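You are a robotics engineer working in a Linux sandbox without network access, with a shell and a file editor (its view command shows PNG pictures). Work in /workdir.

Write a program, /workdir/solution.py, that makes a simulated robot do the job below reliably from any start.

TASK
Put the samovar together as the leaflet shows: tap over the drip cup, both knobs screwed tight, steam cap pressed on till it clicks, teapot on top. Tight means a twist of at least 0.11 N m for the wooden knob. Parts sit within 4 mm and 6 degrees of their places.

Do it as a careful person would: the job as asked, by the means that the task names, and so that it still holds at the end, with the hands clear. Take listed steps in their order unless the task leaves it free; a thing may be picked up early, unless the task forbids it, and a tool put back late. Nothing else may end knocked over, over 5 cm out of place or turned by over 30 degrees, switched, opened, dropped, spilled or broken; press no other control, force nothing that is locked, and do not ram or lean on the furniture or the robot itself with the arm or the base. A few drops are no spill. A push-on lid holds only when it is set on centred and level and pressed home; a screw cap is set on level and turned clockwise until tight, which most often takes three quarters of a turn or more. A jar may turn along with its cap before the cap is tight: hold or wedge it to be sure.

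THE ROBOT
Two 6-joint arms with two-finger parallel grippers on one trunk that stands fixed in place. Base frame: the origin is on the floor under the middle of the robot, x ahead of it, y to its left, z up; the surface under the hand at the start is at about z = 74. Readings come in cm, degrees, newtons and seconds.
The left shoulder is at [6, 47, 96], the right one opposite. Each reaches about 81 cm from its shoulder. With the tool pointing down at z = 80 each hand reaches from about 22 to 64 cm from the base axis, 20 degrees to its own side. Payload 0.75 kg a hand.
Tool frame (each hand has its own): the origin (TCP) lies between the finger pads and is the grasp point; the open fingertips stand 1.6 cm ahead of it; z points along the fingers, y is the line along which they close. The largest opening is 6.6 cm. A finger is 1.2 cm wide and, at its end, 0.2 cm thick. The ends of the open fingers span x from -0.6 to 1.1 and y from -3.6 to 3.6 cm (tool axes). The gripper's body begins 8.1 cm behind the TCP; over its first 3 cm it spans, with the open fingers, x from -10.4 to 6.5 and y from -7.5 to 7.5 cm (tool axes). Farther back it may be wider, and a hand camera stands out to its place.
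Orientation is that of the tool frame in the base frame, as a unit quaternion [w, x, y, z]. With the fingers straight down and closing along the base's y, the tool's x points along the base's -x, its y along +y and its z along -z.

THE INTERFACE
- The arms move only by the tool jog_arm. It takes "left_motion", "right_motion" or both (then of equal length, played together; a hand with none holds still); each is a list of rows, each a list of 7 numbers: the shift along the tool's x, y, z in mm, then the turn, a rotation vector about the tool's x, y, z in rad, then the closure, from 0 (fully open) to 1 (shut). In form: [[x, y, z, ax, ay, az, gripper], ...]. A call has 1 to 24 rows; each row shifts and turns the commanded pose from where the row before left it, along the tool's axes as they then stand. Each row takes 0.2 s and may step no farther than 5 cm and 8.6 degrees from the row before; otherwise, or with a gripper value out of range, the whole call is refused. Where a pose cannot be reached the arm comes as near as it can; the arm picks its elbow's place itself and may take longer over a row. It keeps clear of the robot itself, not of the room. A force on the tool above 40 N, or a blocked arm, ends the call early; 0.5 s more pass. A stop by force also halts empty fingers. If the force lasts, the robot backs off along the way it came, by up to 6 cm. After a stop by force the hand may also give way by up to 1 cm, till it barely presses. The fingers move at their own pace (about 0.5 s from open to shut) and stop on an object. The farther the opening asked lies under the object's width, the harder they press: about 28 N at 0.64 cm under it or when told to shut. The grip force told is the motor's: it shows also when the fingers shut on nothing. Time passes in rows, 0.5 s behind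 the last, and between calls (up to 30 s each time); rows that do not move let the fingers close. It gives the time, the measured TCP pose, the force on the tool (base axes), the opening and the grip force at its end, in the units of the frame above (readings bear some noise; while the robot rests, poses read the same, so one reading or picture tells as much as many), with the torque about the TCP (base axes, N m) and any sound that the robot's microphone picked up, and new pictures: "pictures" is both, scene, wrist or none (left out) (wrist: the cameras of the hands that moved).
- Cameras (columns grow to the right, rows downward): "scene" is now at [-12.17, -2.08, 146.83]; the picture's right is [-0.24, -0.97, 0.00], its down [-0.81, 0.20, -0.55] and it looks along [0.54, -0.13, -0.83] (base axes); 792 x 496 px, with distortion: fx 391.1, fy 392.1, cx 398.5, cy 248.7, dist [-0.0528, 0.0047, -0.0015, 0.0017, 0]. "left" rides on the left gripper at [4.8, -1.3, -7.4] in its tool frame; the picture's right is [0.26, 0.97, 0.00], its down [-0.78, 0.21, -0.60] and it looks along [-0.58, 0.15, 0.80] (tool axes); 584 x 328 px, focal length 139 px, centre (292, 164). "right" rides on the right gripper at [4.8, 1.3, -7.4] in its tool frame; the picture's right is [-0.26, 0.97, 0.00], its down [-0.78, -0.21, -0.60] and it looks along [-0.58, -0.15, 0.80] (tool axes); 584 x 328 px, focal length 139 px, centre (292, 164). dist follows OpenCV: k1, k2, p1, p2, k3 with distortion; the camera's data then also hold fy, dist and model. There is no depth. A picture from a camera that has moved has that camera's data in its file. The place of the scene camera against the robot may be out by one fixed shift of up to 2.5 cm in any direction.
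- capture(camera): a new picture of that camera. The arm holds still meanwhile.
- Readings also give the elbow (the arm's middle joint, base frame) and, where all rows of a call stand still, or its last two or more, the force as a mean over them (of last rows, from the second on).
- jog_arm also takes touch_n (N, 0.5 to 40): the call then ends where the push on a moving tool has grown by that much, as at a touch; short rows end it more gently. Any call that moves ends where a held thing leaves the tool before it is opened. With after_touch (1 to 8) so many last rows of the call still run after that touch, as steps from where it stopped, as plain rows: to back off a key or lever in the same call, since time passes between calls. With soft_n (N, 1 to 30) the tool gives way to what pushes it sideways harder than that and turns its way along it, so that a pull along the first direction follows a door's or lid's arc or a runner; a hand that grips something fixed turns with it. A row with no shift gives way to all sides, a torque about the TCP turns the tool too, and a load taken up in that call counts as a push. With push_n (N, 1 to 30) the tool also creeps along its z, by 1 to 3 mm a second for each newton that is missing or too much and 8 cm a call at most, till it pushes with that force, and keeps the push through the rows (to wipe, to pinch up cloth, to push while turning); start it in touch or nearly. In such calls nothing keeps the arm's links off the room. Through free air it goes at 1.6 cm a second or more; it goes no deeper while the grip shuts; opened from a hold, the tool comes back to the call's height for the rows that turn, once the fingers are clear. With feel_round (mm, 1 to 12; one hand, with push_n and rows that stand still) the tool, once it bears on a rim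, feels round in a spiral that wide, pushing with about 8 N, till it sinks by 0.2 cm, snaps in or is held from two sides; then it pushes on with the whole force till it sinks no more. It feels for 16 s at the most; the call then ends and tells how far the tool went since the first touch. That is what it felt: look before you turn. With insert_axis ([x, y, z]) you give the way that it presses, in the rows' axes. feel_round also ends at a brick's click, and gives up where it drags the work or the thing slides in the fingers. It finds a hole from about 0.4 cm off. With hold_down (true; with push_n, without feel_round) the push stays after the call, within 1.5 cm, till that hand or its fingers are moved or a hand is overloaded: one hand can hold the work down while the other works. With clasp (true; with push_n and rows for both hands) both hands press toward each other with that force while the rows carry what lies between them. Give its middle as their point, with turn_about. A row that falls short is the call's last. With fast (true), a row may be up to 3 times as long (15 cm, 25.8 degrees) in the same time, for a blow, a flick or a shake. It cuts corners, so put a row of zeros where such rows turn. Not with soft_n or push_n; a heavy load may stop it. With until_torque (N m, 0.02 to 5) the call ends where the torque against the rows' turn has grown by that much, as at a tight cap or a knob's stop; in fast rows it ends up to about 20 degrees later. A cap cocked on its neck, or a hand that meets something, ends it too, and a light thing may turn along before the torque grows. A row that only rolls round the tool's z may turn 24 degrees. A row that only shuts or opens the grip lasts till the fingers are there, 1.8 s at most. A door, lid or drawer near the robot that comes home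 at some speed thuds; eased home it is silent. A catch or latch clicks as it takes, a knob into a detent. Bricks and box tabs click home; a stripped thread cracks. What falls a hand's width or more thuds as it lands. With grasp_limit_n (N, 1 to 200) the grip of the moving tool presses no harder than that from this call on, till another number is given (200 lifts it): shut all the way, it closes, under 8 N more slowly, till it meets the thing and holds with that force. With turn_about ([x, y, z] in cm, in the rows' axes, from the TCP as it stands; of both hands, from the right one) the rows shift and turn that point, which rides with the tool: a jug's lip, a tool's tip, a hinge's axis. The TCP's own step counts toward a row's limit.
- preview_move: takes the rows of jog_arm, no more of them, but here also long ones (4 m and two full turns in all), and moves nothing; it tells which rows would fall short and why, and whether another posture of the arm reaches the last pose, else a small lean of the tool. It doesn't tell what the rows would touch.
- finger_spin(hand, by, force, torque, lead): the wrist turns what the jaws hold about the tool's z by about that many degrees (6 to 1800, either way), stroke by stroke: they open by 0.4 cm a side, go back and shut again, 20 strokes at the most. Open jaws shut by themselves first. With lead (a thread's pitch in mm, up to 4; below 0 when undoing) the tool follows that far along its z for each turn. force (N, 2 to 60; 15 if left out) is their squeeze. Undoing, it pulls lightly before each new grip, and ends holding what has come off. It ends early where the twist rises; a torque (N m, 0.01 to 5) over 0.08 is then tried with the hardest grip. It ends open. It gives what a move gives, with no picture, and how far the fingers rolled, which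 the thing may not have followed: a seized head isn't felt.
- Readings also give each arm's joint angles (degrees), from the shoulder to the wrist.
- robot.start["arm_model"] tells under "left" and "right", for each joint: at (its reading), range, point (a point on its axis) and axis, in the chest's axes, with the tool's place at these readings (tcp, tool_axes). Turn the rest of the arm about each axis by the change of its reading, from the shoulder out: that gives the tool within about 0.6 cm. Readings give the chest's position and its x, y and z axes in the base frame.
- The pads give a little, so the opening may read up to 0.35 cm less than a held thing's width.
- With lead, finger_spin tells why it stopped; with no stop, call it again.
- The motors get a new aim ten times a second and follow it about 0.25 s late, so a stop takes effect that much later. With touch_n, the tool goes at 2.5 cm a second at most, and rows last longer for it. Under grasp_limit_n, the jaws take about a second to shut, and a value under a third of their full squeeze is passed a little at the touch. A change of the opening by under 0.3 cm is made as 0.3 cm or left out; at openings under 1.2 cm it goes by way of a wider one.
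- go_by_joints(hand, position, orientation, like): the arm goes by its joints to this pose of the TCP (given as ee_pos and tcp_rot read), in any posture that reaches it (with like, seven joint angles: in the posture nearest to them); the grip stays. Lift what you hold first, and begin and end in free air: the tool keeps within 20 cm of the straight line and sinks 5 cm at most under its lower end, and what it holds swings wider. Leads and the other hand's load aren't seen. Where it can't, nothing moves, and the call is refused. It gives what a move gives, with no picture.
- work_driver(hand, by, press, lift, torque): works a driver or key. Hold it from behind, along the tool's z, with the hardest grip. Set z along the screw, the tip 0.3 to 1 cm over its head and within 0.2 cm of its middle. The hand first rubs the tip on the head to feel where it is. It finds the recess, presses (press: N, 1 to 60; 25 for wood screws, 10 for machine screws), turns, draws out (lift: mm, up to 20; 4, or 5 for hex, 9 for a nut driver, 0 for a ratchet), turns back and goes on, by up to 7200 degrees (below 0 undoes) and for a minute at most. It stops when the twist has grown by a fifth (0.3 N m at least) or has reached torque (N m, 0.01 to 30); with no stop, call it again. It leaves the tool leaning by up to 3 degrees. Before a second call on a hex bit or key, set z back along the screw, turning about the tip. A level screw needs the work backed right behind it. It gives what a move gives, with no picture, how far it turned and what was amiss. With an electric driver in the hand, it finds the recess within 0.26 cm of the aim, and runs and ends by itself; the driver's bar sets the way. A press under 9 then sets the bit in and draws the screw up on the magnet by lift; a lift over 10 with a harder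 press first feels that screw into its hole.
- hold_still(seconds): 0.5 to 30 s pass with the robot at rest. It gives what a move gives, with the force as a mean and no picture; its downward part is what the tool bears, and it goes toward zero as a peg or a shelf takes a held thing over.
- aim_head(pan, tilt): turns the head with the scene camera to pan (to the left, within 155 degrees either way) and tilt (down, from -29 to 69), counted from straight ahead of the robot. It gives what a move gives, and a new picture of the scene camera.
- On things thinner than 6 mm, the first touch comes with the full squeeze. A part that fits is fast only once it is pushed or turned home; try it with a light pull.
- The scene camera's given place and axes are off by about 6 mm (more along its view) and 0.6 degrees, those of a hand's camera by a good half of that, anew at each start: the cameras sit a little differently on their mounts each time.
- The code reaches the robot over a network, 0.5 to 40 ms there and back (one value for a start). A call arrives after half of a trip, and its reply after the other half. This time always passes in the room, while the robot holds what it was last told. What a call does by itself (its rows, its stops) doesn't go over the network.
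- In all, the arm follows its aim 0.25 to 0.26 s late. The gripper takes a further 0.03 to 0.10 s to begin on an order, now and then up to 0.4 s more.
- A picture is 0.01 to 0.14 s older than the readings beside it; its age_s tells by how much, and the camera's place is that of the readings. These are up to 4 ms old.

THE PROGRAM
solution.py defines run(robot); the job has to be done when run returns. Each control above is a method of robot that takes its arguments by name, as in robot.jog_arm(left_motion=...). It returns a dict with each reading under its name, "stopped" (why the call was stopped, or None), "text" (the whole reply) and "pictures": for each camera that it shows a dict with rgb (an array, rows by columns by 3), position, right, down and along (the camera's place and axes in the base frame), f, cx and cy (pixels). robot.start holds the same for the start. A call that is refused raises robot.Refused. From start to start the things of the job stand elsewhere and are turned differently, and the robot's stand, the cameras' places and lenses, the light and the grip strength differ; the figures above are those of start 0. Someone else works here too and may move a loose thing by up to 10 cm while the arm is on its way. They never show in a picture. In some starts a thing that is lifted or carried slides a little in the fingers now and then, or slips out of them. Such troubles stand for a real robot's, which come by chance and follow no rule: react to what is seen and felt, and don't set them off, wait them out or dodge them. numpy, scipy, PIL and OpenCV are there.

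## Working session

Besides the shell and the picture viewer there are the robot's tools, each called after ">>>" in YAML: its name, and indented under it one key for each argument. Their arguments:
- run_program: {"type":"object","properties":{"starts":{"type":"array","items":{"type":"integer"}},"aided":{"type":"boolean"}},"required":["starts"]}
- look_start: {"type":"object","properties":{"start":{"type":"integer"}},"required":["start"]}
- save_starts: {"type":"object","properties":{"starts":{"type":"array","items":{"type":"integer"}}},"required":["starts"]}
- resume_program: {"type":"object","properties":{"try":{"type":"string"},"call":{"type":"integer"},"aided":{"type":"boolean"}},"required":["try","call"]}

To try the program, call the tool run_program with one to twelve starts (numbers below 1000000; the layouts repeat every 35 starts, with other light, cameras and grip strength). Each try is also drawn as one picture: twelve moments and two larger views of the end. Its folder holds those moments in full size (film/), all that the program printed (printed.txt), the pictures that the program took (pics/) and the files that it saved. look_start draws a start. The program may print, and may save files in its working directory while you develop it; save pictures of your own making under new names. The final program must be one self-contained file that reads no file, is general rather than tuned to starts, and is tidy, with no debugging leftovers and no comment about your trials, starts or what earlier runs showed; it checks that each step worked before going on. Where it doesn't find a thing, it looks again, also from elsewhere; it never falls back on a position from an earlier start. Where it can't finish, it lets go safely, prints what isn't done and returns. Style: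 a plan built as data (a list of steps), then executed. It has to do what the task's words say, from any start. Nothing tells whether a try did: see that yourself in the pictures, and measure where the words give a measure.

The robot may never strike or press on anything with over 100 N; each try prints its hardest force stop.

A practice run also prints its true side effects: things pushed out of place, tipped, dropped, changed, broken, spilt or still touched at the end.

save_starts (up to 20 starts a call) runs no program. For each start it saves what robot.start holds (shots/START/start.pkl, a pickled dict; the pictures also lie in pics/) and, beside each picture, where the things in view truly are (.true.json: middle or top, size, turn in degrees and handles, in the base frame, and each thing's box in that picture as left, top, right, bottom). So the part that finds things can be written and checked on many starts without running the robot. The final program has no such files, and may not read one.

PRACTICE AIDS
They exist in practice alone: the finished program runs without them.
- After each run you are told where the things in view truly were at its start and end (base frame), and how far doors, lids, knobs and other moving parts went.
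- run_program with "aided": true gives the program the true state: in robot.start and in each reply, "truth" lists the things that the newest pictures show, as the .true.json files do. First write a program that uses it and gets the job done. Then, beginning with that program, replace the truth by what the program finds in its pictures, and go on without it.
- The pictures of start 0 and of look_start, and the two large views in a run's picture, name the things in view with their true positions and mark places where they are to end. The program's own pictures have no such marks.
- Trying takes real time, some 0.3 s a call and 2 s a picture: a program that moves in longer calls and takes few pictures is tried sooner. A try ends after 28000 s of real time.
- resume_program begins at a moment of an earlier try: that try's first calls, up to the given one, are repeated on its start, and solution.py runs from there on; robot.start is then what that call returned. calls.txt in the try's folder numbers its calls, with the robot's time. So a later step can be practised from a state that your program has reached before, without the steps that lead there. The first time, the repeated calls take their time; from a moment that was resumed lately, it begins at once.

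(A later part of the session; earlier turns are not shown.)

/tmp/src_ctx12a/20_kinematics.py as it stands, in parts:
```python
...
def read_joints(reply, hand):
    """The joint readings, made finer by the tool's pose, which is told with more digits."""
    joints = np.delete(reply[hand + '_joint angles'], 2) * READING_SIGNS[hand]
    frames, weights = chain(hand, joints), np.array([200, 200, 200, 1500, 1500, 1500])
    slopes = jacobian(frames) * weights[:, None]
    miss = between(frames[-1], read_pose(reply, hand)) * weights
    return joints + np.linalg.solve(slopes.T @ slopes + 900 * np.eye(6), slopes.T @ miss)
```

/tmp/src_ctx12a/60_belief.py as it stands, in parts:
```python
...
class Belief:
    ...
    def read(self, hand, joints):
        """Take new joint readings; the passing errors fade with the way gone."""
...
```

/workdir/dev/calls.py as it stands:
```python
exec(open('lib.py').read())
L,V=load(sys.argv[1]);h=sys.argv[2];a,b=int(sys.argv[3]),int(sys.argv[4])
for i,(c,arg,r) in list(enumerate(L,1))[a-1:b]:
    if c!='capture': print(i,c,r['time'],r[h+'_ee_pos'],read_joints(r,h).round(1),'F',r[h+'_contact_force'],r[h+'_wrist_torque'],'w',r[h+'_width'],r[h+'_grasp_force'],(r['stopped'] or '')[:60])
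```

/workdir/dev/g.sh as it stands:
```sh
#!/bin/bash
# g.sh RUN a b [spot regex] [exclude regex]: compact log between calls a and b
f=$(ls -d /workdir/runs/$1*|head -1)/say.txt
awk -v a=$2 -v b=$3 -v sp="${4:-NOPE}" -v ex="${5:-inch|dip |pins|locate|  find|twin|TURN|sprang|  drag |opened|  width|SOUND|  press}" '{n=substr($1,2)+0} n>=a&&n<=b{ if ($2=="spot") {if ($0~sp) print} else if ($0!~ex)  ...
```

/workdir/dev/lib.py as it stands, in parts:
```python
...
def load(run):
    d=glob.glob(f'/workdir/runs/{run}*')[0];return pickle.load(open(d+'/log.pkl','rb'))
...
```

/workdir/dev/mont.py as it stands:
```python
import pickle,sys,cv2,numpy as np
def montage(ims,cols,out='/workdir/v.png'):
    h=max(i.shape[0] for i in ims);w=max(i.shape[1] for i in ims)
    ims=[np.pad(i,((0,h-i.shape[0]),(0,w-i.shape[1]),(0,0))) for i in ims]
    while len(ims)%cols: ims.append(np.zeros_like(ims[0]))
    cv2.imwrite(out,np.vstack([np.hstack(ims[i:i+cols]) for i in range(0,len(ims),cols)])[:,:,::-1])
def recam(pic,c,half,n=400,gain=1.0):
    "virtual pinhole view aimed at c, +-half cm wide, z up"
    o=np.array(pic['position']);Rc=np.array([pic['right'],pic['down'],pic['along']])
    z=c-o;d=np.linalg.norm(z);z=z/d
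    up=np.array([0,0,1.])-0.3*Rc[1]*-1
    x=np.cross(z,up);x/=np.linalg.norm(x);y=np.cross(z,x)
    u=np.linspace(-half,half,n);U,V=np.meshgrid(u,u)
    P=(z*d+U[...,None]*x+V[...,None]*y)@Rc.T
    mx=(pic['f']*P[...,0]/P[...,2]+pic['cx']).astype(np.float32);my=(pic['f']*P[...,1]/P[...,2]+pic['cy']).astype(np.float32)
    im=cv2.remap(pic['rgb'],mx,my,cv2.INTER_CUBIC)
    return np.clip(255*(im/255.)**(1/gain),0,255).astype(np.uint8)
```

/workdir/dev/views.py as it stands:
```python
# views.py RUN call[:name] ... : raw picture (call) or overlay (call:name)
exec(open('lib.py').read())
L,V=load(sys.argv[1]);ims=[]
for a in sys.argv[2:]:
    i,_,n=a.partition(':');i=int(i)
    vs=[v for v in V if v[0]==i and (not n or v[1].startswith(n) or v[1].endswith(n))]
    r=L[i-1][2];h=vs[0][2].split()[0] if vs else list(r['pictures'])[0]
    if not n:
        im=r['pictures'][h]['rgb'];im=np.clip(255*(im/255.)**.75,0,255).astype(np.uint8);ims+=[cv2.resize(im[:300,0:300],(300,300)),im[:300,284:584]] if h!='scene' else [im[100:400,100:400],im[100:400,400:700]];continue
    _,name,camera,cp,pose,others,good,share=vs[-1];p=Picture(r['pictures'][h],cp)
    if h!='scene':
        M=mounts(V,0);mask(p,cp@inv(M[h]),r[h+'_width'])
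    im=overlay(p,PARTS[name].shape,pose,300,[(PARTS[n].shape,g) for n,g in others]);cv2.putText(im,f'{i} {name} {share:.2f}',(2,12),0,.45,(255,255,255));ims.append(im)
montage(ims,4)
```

```bash
cd /workdir/dev; n=$(grep "left the tool" ../runs/036_start183/say.txt | head -1 | sed 's/\[//; s/\].*//'); python3 calls.py 036_start183 right $((n-1)) $((n+2)) | cut -c1-220; n=$(grep "STEP tap key" ../runs/036_start176/say.txt | head -1 | sed 's/\[//; s/\].*//'); W=200 ./g.sh 036_start176 $((n)) $((n+16)) "tap key" "turn |inch|dip " | head -40
```

```text
552 jog_arm 967.8 [67.13, -12.34, 76.92] [ 25.5  67.5  41.4  25.   36.5 -42.4] F [3.6, 1.5, -0.8] [-0.03, 0.04, 0.04] w 6.6 0.1 
553 jog_arm 969.1 [67.14, -12.36, 76.94] [ 25.4  67.4  41.5  25.   36.5 -42.6] F [0.5, -0.2, 0.4] [-0.06, 0.21, 0.03] w 5.8 32.4 stopped in row 3 (right hand): the held thing left the tool;
554 jog_arm 971.5 [67.4, -12.27, 84.39] [ 25.4  59.9  42.4  22.4  41.  -39.1] F [2.7, 1.5, -3.1] [0.05, -0.06, -0.03] w 5.8 32.4 
555 go_by_joints 972.3 [67.34, -12.3, 84.37] [ 25.4  60.   42.3  22.1  41.5 -39. ] F [-1.7, -0.3, -3.0] [-0.02, 0.02, -0.01] w 5.8 32.1 
[278] misfit urn [0.12 -0.02 -0.01 0.13 -0.08 -0.59] T c [35.5, 1.4, 88.3] tilt 0 yaw -91.0 be [-0.78 -0.09 -0.03]
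[278] STEP tap key t 487.3
[278] LEG tap key left cost 1.9 True [39. 45. 74.] -> [26. 1. 84.] yaw 89 lean 0 tilt 0
[281] spot tap key BAD d20 sh0.37 n79/81 sur0.3 [0.12 0.03 0.06] [-0.1 0.1 -0.1] tf [0.5 0.23 -0.12] yaw 178 tilt 0
[281] spot tap key BAD d20 sh0.40 n79/81 sur0.2 [0.12 0.03 0.02] [0.1 0.4 -1.7] tf [0.5 0.24 -0.09] yaw 179 tilt 0
[281] find tap key
[281] locate -1.00 0.50 [39.04 45.47 74.]
[281] TROUBLE the tap key does not show where it was
[281] STEP tap key t 493.9
[283] find tap key
[283] locate 0.83 0.86 [39.09 45.38 74.]
[283] spot tap key ok d100 sh0.85 n86/86 sur0.0 [-0.03 -0.02 0.01] [-0.1 0.1 -0.4] tf [0.54 0.14 -0.06] yaw -2 tilt 0
[283] LEG tap key left cost 1.9 True [39. 45. 74.] -> [26. 1. 84.] yaw -91 lean 0 tilt 0
[286] spot tap key BAD d20 sh0.39 n79/79 sur0.1 [-0.06 0. 0.02] [-0. -0.1 -0.1] tf [0.6 0.14 -0.07] yaw -2 tilt 0
[286] spot tap key BAD d20 sh0.39 n78/80 sur0.1 [-0.1 0.01 0.04] [-0.1 -0.1 0.4] tf [0.64 0.13 -0.09] yaw -2 tilt 0
[286] find tap key
[286] locate -1.00 0.53 [39.05 45.42 74.]
[286] TROUBLE the tap key does not show where it was
[288] STEP tap key t 511.5
[289] find tap key
[289] locate 0.83 0.86 [39.07 45.39 74.]
[289] spot tap key ok d100 sh0.85 n87/87 sur0.0 [-0.02 -0.01 0.01] [-0.1 0.1 -1.8] tf [0.55 0.12 -0.06] yaw -3 tilt 0
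[289] LEG tap key left cost 1.9 True [39. 45. 74.] -> [26. 1. 84.] yaw -91 lean 0 tilt 0
[292] spot tap key BAD d20 sh0.38 n78/78 sur0.1 [-0.11 -0.05 -0.01] [-0.1 0. 0.3] tf [0.66 0.17 -0.04] yaw -4 tilt 0
[292] spot tap key BAD d20 sh0.38 n78/78 sur0.0 [-0.14 -0.05 -0.] [-0.1 -0. 0.8] tf [0.68 0.18 -0.05] yaw -4 tilt 0
[292] find tap key
[292] locate 0.39 0.41 [39.04 45.54 74.]
[292] TROUBLE the tap key does not show where it was
[292] STEP tap key t 518.8
[294] find tap key
[294] locate 0.84 0.86 [39.07 45.4 74.]
[294] spot tap key ok d100 sh0.84 n86/87 sur0.0 [-0.01 -0.01 0.] [-0.1 0.1 0.1] tf [0.54 0.12 -0.05] yaw 179 tilt 0
[294] LEG tap key left cost 1.9 True [39. 45. 74.] -> [26. 1. 83.] yaw 89 lean 0 tilt 0
```

```bash
cd /workdir/dev; W=190 ./g.sh 036_start184 10 153 "NOPE" "turn |inch|dip |settled|opened|down|safe way" | head -70
```

```text
[10] twin ring lid 11.497511852522202
[14] twin teapot 30.97404300485755
[14] twin ring lid 17.526884859764074
[17] twin teapot 60.00408164018837
[17] twin ring lid 16.894432470327082
[17] LEG urn left cost 7.4 False [56. 35. 74.] -> [51. 39. 74.] yaw 58 lean 0 tilt 20
[21] twin ring lid 18.559015991160692
[23] twin ring lid 18.8692934796903
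[25] pick urn left miss [-0.07 -0.04 -0.08 -0. -0. -0.] [-14.35 23.25 89.69 4.82 49.35 -19.81] T c [59.3, 36.2, 82.9] tilt 0 yaw 104.0 be [0.86 -0.59 -0.01]
[28] width 4.82
[31] twin ring lid 18.369839367336247
[31] in hand [0.15 -0.07 0. 0.25 -0.21 -0.09] T c [59.5, 36.0, 86.0] tilt 0 yaw 104.0 be [0.86 -0.68 -0.]
[44] placed urn [0.37 -0.26 0. -0.07 -0.08 -0.46] T c [53.7, 37.0, 82.9] tilt 0 yaw 58.0 be [0.91 -0.68 0.]
[44] LEG first knob left cost 14.7 False [40. 18. 75.] -> [37. 7. 75.] yaw 77 lean 92 tilt 2
[49] VANISHED urn
[49] find urn
[49] locate -1.00 0.00 None
[49] twin first knob 50.325504248352416
[53] pick first knob left miss [0.01 0.06 0.05 0. -0. -0.] [-39.99 45.15 80.41 4.39 70.09 23.85] T c [40.8, 19.5, 75.2] tilt 92 yaw 20.0 be [0.54 -0.54 -0.]
[56] width 3.53
[59] in hand [0.06 0.01 0.01 0.18 0.03 0.04] T c [40.9, 19.5, 78.1] tilt 92 yaw 50.0 be [-0.01 0.2 -0.1]
[73] placed first knob [0.09 0.1 -0. -0. -0.01 0.42] T c [34.5, 8.0, 75.2] tilt 92 yaw -128.0 be [1.03 -1.95 -0.]
[73] LEG first knob right cost 8.8 False [37. 7. 75.] -> [53. -41. 74.] yaw 75 lean 0 tilt 55
[73] TROUBLE lost sight of urn
[73] STEP foot t 145.3
[76] twin ring lid 31.988228637696814
[76] find urn
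[76] locate 0.71 0.71 [48.86 45.19 73.97]
[76] twin urn 65.07475671512702
[76] LEG first knob right cost 8.8 False [37. 7. 75.] -> [53. -41. 74.] yaw 75 lean 0 tilt 55
[101] pick first knob right miss [-0.34 -1.48 -4.44 -0.06 0.01 -0.] [73.82 62.98 42.45 -37.06 68.35 -87.28] T c [34.5, 8.0, 75.2] tilt 92 yaw -128.0 be [1.08 -2.01 -0.]
[104] width 0.0
[104] TROUBLE the fingers missed the first knob
[110] twin ring lid 45.5094546265555
[110] STEP foot t 207.4
[114] find first knob
[114] locate -1.00 0.00 None
[114] locate -1.00 0.00 None
[121] find first knob
[121] locate 0.53 0.47 [34.34 8.05 74.]
[121] locate 0.70 0.87 [36.74 7.32 75.26]
[121] twin first knob 31.733886676057562
[121] LEG first knob right cost 8.6 False [37. 7. 75.] -> [53. -41. 74.] yaw 90 lean 0 tilt 55
[127] TROUBLE the first knob does not show where it was
[127] STEP foot t 248.5
[132] find first knob
[132] locate 0.87 0.44 [34.63 7.48 74.]
[132] locate 0.81 0.87 [36.73 7.39 75.26]
[132] twin first knob 32.189569670530204
[132] LEG first knob right cost 8.7 False [37. 7. 75.] -> [53. -41. 74.] yaw 90 lean 0 tilt 55
[137] TROUBLE the first knob does not show where it was
[137] STEP foot t 274.9
[137] TROUBLE a move was refused: row 8 steps farther than a row can; nothing moved
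[137] TROUBLE a move was refused: row 8 steps farther than a row can; nothing moved
[137] STEP foot t 274.9
[137] TROUBLE a move was refused: row 8 steps farther than a row can; nothing moved
[137] STEP foot t 274.9
[137] TROUBLE a move was refused: row 8 steps farther than a row can; nothing moved
[137] TROUBLE a move was refused: row 8 steps farther than a row can; nothing moved
[137] STEP foot t 274.9
[137] TROUBLE a move was refused: row 8 steps farther than a row can; nothing moved
```

```bash
cd /workdir/dev; python3 - <<'E'
exec(open('lib.py').read())
L,V=load('036_start184');h='right'
for i in list(range(77,86))+list(range(96,102))+list(range(122,128))+list(range(133,138)):
    c,arg,r=L[i-1]
    if c!='capture': print(i,c[:3],r['time'],r[h+'_ee_pos'],read_joints(r,h).round(0),'prev aim',r['aims'][h].round(0),'F',r[h+'_contact_force'],(r['stopped'] or '')[:60])
print(L[78][2]['text'][:600])
E
python3 views.py 036_start176 281 281:key 286:key
```

```text
77 jog 164.8 [25.98, -47.22, 109.17] [ -1. -30. 112.   0.  98.  -1.] prev aim [ -0. -30. 112.  -0.  98.  -0.] F [1.1, -0.4, 0.2] 
78 jog 170.2 [45.22, -24.48, 101.91] [ 38.  17.  78. -19.  84. -46.] prev aim [ -0. -30. 112.  -0.  98.  -0.] F [-2.7, -2.0, -1.3] 
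79 jog 175.5 [33.64, 7.46, 81.26] [ 74.  61.  44. -36.  72. -90.] prev aim [ 38.  16.  77. -19.  84. -47.] F [-1.5, -6.5, 0.8] 
81 jog 176.9 [33.62, 7.53, 80.6] [ 74.  61.  45. -36.  71. -90.] prev aim [ 74.  60.  44. -36.  72. -90.] F [0.3, -1.2, 6.2] 
83 jog 178.0 [33.62, 7.53, 80.6] [ 74.  61.  45. -36.  71. -90.] prev aim [ 74.  62.  46. -37.  69. -87.] F [-0.3, -0.8, 6.5] 
84 jog 178.7 [33.62, 7.53, 80.6] [ 74.  61.  45. -36.  71. -90.] prev aim [ 74.  64.  46. -38.  68. -87.] F [-0.6, -0.8, 6.7] 
85 jog 179.5 [33.62, 7.53, 80.6] [ 74.  61.  45. -36.  71. -90.] prev aim [ 74.  65.  46. -38.  67. -86.] F [0.4, -0.6, 6.0] 
96 jog 189.6 [34.1, 8.65, 79.93] [ 73.  63.  43. -37.  69. -87.] prev aim [ 75.  70.  45. -45.  54. -73.] F [0.7, 3.2, -0.3] 
97 jog 190.5 [33.81, 8.23, 78.93] [ 74.  63.  45. -37.  68. -86.] prev aim [ 75.  70.  46. -45.  54. -72.] F [2.2, 4.5, -0.7] 
98 jog 191.4 [33.83, 8.45, 79.06] [ 74.  63.  44. -37.  67. -87.] prev aim [ 75.  70.  48. -46.  53. -72.] F [0.1, -3.5, -1.5] 
99 jog 192.2 [33.83, 8.33, 78.75] [ 74.  63.  45. -38.  67. -86.] prev aim [ 75.  70.  47. -46.  52. -71.] F [2.8, 5.3, -0.7] 
100 jog 193.2 [33.86, 8.22, 79.05] [ 74.  63.  45. -38.  68. -87.] prev aim [ 75.  70.  49. -46.  52. -71.] F [0.0, -1.2, -0.7] 
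101 jog 194.1 [33.88, 8.96, 80.1] [ 74.  63.  42. -37.  68. -87.] prev aim [ 76.  70.  48. -47.  53. -72.] F [-1.0, -4.3, 1.6] 
122 jog 239.2 [35.1, 2.6, 96.29] [  66.   59.   14.  -18.  107. -136.] prev aim [ -6. -11. 120.  -0.  88.  23.] F [-0.4, -0.7, 0.2] 
123 jog 242.5 [35.12, 2.62, 96.27] [  66.   59.   14.  -18.  107. -136.] prev aim [ -6. -11. 120.  -0.  88.  23.] F [0.1, 0.4, 0.5] 
124 jog 245.9 [35.12, 2.61, 96.24] [  66.   59.   14.  -18.  107. -136.] prev aim [ -6. -11. 120.  -0.  88.  23.] F [-0.3, 0.0, 1.3] 
125 jog 247.7 [31.21, -7.87, 98.51] [  61.   22.   75.  -10.   84. -175.] prev aim [ -6. -11. 120.  -0.  88.  23.] F [1.5, 3.9, 0.6] 
126 jog 248.5 [31.06, -8.08, 98.48] [  62.   21.   76.  -10.   83. -175.] prev aim [ 43.  50.  48. -14.  93. -77.] F [2.7, 4.5, 0.4] 
133 jog 268.0 [50.5, -24.82, 108.14] [ 27.  45.  15.  -2. 125. -74.] prev aim [ -9. -14. 122.   1.  82.  28.] F [-1.1, -1.0, -0.3] 
134 jog 271.4 [16.83, -18.01, 105.55] [  73.  -10.  102.   -5.   88. -120.] prev aim [ -9. -14. 122.   1.  82.  28.] F [1.3, 2.9, 0.1] 
135 jog 273.9 [7.53, -31.74, 90.72] [  87.  -53.  162.   -3.   50. -143.] prev aim [ 16.  56.  33.  -2. 106. -40.] F [0.4, 1.2, 1.2] 
136 jog 274.9 [7.81, -30.44, 89.77] [  87.  -49.  163.   -4.   43. -139.] prev aim [ 44.  68.  44. -21.  77. -54.] F [0.6, 1.1, 1.4] 
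time: 175.5
left_ee_pos: [25.96, 46.96, 108.93]
left_tcp_rot: [0.001, -0.002, 1.0, 0.0]
left_contact_force: [2.1, -0.2, 1.7]
left_wrist_torque: [-0.02, -0.07, 0.02]
left_width: 4.61
left_grasp_force: 0.0
left_joint angles: [0.1, -29.9, 0.0, 112.4, 0.0, 97.5, 0.2]
left_elbow: [-3.79, 46.99, 125.0]
right_ee_pos: [33.64, 7.46, 81.26]
right_tcp_rot: [0.018, 0.954, -0.047, 0.297]
right_contact_force: [-1.5, -6.5, 0.8]
right_wrist_torque: [0.04, -0.08, 0.02]
right_width: 4.39
right_grasp_force: 0.0
right_joint angles: [73.6, 60.7, 0.0, 44.4, -36.0, 71.9, -90.2]
right_elbow: [14.2, -19.1, 105.5]
righ
```

View /workdir/v.png

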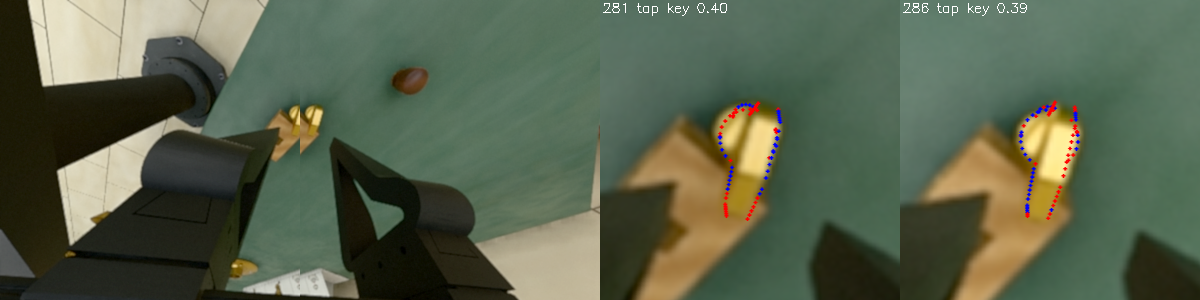

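```bash
cd /workdir/dev; python3 - <<'E'
exec(open('lib.py').read())
L,V=load('036_start184');h='right'
print(L[82][2]['text'][-900:]);print([k for k in L[82][2]])
import re,collections
C=collections.Counter()
for i,(c,a,r) in enumerate(L,1):
    if c!='capture':
        for l in r['text'].split('\n'):
            if not re.match(r'(left_|right_|time|chest|head)',l): C[re.sub(r'[\d.]+','N',l)[:150]]+=1
print(C)
E
python3 views.py 036_start184 80 82
```

```text
.96, 46.96, 108.93]
left_tcp_rot: [0.001, -0.002, 1.0, 0.0]
left_contact_force: [1.8, 0.4, 0.6]
left_wrist_torque: [-0.01, -0.08, 0.03]
left_width: 4.61
left_grasp_force: 0.0
left_joint angles: [0.1, -29.9, 0.0, 112.4, 0.0, 97.5, 0.2]
left_elbow: [-3.79, 46.99, 125.0]
right_ee_pos: [33.62, 7.53, 80.6]
right_tcp_rot: [0.016, 0.954, -0.046, 0.296]
right_contact_force: [-0.3, -0.8, 6.5]
right_wrist_torque: [-0.04, 0.89, 0.16]
right_width: 4.39
right_grasp_force: 0.0
right_joint angles: [73.6, 61.2, 0.0, 44.6, -36.1, 71.0, -89.8]
right_elbow: [14.22, -18.99, 105.2]
right hand out of reach, approached as far as the arm can: row 1 (row 1: the arm would meet the robot's body; short by 1.4 cm and 0.0 degrees)
right joints allow a turn about the tool's z of: [260.0, 0.0]
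chest position: [-0.02, 0.0, 95.99]
chest axes: [[1.0, 0.0, 0.0], [0.0, 1.0, 0.0], [0.0, 0.0, 1.0]]
head pan, tilt: [0.0, 50.0]
['stopped', 'text', 'time', 'left_ee_pos', 'left_tcp_rot', 'left_contact_force', 'left_wrist_torque', 'left_width', 'left_grasp_force', 'left_joint angles', 'left_elbow', 'right_ee_pos', 'right_tcp_rot', 'right_contact_force', 'right_wrist_torque', 'right_width', 'right_grasp_force', 'right_joint angles', 'right_elbow', 'right hand out of reach, approached as far as the arm can', "right joints allow a turn about the tool's z of", 'chest position', 'chest axes', 'head pan, tilt', 'truth', 'pictures', 'aims']
Counter({"left joints allow a turn about the tool's z of: [N, -N]": 54, "right joints allow a turn about the tool's z of: [N, -N]": 32, "right joints allow a turn about the tool's z of: [N, N]": 22, "right hand out of reach, approached as far as the arm can: row N (row N: the arm would meet the robot's body; short by N cm and N degrees)": 17, 'right hand out of reach, approached as far as the arm can: row N (row N: joint N at its end (N is at the shoulder); short by N cm and N degrees)': 11, 'right hand out of reach, approached as far as the arm can: row N (row N: the arm is stretched; short by N cm and N degrees)': 3})
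```

View /workdir/runs/036_start184/film.png

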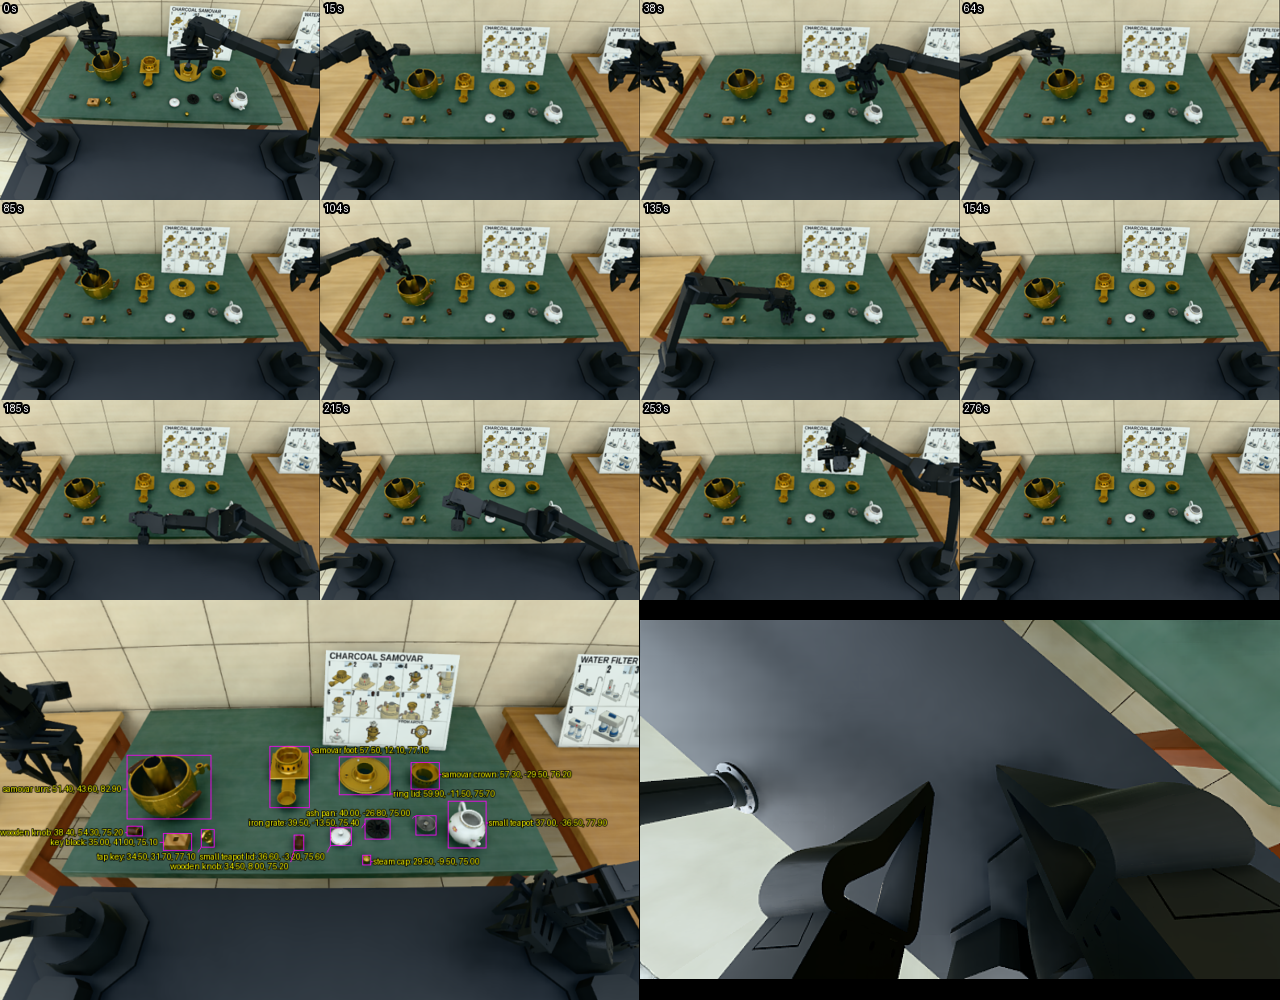

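```bash
cd /workdir/dev; cat build.sh; wc -l src/*; cat src/00_head.py src/10_geometry.py src/20_kinematics.py
```

```text
#!/bin/bash
# dev build: all modules + hooks + optional experiment file
cd /workdir/dev
{ for f in src/*.py; do cat $f; echo; echo; done; cat devhooks.py; [ -n "$1" ] && cat "$@"; } > /workdir/solution.py
python3 -c "import ast;ast.parse(open('/workdir/solution.py').read())"
    12 src/00_head.py
    89 src/10_geometry.py
    69 src/20_kinematics.py
    74 src/30_marks.py
   182 src/40_vision.py
   130 src/50_parts.py
    38 src/55_hand.py
   137 src/60_belief.py
   125 src/65_room.py
   172 src/70_arm.py
    61 src/75_grips.py
   154 src/77_finder.py
    22 src/78_plan.py
   208 src/80_rig.py
   109 src/82_survey.py
   305 src/85_planner.py
   122 src/88_approach.py
   291 src/90_hands.py
   170 src/95_job.py
  2470 total
import copy
import itertools
from collections import namedtuple

import cv2
import numpy as np
from numpy.linalg import inv, norm
from scipy.sparse import csgraph, csr_matrix
from scipy.spatial import cKDTree
from scipy.spatial.transform import Rotation


# ---------------------------------------------------------------- geometry
# Lengths are in cm. A pose is a 4 x 4 matrix; most helpers also take stacks of them.

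X, Y, Z = np.eye(3)


def turn(axis, degrees):
    """The pose that turns about an axis through the origin."""
    degrees = np.asarray(degrees, float)
    vectors = np.radians(degrees).reshape(-1, 1) * axis
    out = np.tile(np.eye(4), (len(vectors), 1, 1))
    out[:, :3, :3] = Rotation.from_rotvec(vectors).as_matrix()
    return out.reshape(degrees.shape + (4, 4))


def shift(*vector):
    out = np.eye(4)
    out[:3, 3] = np.hstack(vector)
    return out


def apply(pose, points):
    return points @ np.swapaxes(pose[..., :3, :3], -1, -2) + pose[..., None, :3, 3]


def nudge(pose, step):
    """Shift a pose by step[:3] and turn it about its origin by step[3:] (rad), in base axes."""
    out = pose.copy()
    out[:3, :3] = Rotation.from_rotvec(step[3:]).as_matrix() @ pose[:3, :3]
    out[:3, 3] += step[:3]
    return out


def between(start, end):
    """The step that nudges start to end."""
    spin = Rotation.from_matrix(end[:3, :3] @ start[:3, :3].T).as_rotvec()
    return np.r_[end[:3, 3] - start[:3, 3], spin]


def strides(poses):
    return np.array([between(start, end) for start, end in zip(poses, poses[1:])])


def unit(vectors):
    return vectors / np.maximum(norm(vectors, axis=-1, keepdims=True), 1e-9)


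def wrap(degrees):
    return (degrees + 180) % 360 - 180


def heading(vector):
    return np.degrees(np.arctan2(vector[..., 1], vector[..., 0]))


def lean(pose):
    """Degrees between a pose's z and the vertical."""
    return np.degrees(np.arccos(np.clip(pose[2, 2], -1, 1)))


def spread(across, up, tilt, yaw):
    """The covariance of a nudge, from its standard deviations in cm and degrees."""
    return np.diag(np.r_[across, across, up, np.radians([tilt, tilt, yaw])] ** 2)


def one_way(*step):
    """The covariance of a nudge that goes one way only, from its standard deviation."""
    return np.outer(np.hstack(step), np.hstack(step))


def spin(pose, degrees):
    """The covariance of a turn about a pose's own z."""
    return one_way(0, 0, 0, pose[:3, 2] * np.radians(degrees))


def turn_from(pose, other):
    """Degrees by which the other pose is turned about this one's z."""
    return heading((inv(pose) @ other)[..., :3, 0])


def raised(poses, height):
    return shift(0, 0, height) @ poses


def placed_at(places, rest):
    """Poses for places (x, y, yaw) of a part that rests like this at the origin."""
    poses = turn(Z, places[:, 2]) @ rest
    poses[:, :2, 3] = places[:, :2]
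    return poses
# ---------------------------------------------------------------- kinematics
# Joint angles are in degrees, counted alike for both arms.

HANDS = ('left', 'right')
SHOULDERS = {'left': np.array([6, 47, 96.]), 'right': np.array([6, -47, 96.])}
READING_SIGNS = {'left': np.array([-1, 1, 1, -1, 1, -1]), 'right': np.ones(6)}
JOINT_AXES = np.array([Z, Y, Y, Z, Y, Z])
UPPER_ARM, FOREARM, HAND_LENGTH = np.array([5.955, 0, 30]), 30, 19.97
LINKS = [shift(0, 0, 0), shift(0, 0, 0), shift(UPPER_ARM), shift(0, 0, FOREARM), shift(0, 0, 0), shift(0, 0, 0)]
LOWEST, HIGHEST = np.array([-100, -70, 22, -100, 12, -165]), np.array([100, 71.5, 165, 100, 122, 165])
END_STOPS = np.array([[-175, -104, 0, -175, -105, -175], [175, 70, 175, 175, 126, 175]])
JOINT_SWEEP = np.array([.9, .9, .7, .3, .35, .15])  # cm of the hand for a degree
DOWN = np.diag([-1., 1, -1, 1])


def chain(hand, joints):
    """The frames of the six joints and of the tool."""
    frames = [shift(SHOULDERS[hand])]
    for k, (link, axis) in enumerate(zip(LINKS, JOINT_AXES)):
        frames.append(frames[-1] @ link @ turn(axis, joints[..., k]))
    return frames[1:] + [frames[-1] @ shift(0, 0, HAND_LENGTH)]


def jacobian(frames):
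    """The tool's nudge for one degree of each joint."""
    axes = np.array([frame[:3, :3] @ axis for frame, axis in zip(frames, JOINT_AXES)])
    levers = frames[-1][:3, 3] - np.array([frame[:3, 3] for frame in frames[:6]])
    return np.radians(np.hstack([np.cross(axes, levers), axes]).T)


def solve(hand, tools):
    """Joint angles for tool poses, elbow up; a pose out of reach gets a straight arm."""
    wrist = tools[..., :3, 3] - HAND_LENGTH * tools[..., :3, 2] - SHOULDERS[hand]
    upper, crook = norm(UPPER_ARM), np.arctan2(UPPER_ARM[0], UPPER_ARM[2])
    bend = np.arccos(np.clip(((wrist ** 2).sum(-1) - upper ** 2 - FOREARM ** 2) / (2 * upper * FOREARM), -1, 1))
    pitch = (np.arctan2(norm(wrist[..., :2], axis=-1), wrist[..., 2]) - crook
             - np.arctan2(FOREARM * np.sin(bend), upper + FOREARM * np.cos(bend)))
    waist, shoulder, elbow = heading(wrist), np.degrees(pitch), np.degrees(bend + crook)
    rest = turn(Y, -shoulder - elbow) @ turn(Z, -waist) @ tools
    return np.stack([waist, shoulder, elbow, heading(rest[..., :2, 2]), np.degrees(np.arccos(np.clip(rest[..., 2, 2], -1, 1))),
                     heading(rest[..., 2, :2] * [-1, 1])], -1)


def torques(hand, joints, load):
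    """What the arm's weight and a load (N) at the tool put on each joint, in N m."""
    frames = chain(hand, joints)
    weights = [(2, 8.85), (3, 7.65), (6, 2.45 + load)]
    return np.stack([sum(weight * np.cross(frames[at][..., :3, 3] - frames[k][..., :3, 3], frames[k][..., :3, :3] @ axis)[..., 2]
                         for at, weight in weights if at > k) for k, axis in enumerate(JOINT_AXES)], -1) / 100


def leeway(joints):
    """Degrees to the nearest limit of the working range."""
    return np.minimum(joints - LOWEST, HIGHEST - joints).min(-1)


def read_pose(reply, hand):
    pose = shift(reply[hand + '_ee_pos'])
    pose[:3, :3] = Rotation.from_quat(np.roll(reply[hand + '_tcp_rot'], -1)).as_matrix()
    return pose


def read_joints(reply, hand):
    """The joint readings, made finer by the tool's pose, which is told with more digits."""
    joints = np.delete(reply[hand + '_joint angles'], 2) * READING_SIGNS[hand]
    frames, weights = chain(hand, joints), np.array([200, 200, 200, 1500, 1500, 1500])
    slopes = jacobian(frames) * weights[:, None]
    miss = between(frames[-1], read_pose(reply, hand)) * weights
    return joints + np.linalg.solve(slopes.T @ slopes + 900 * np.eye(6), slopes.T @ miss)
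```

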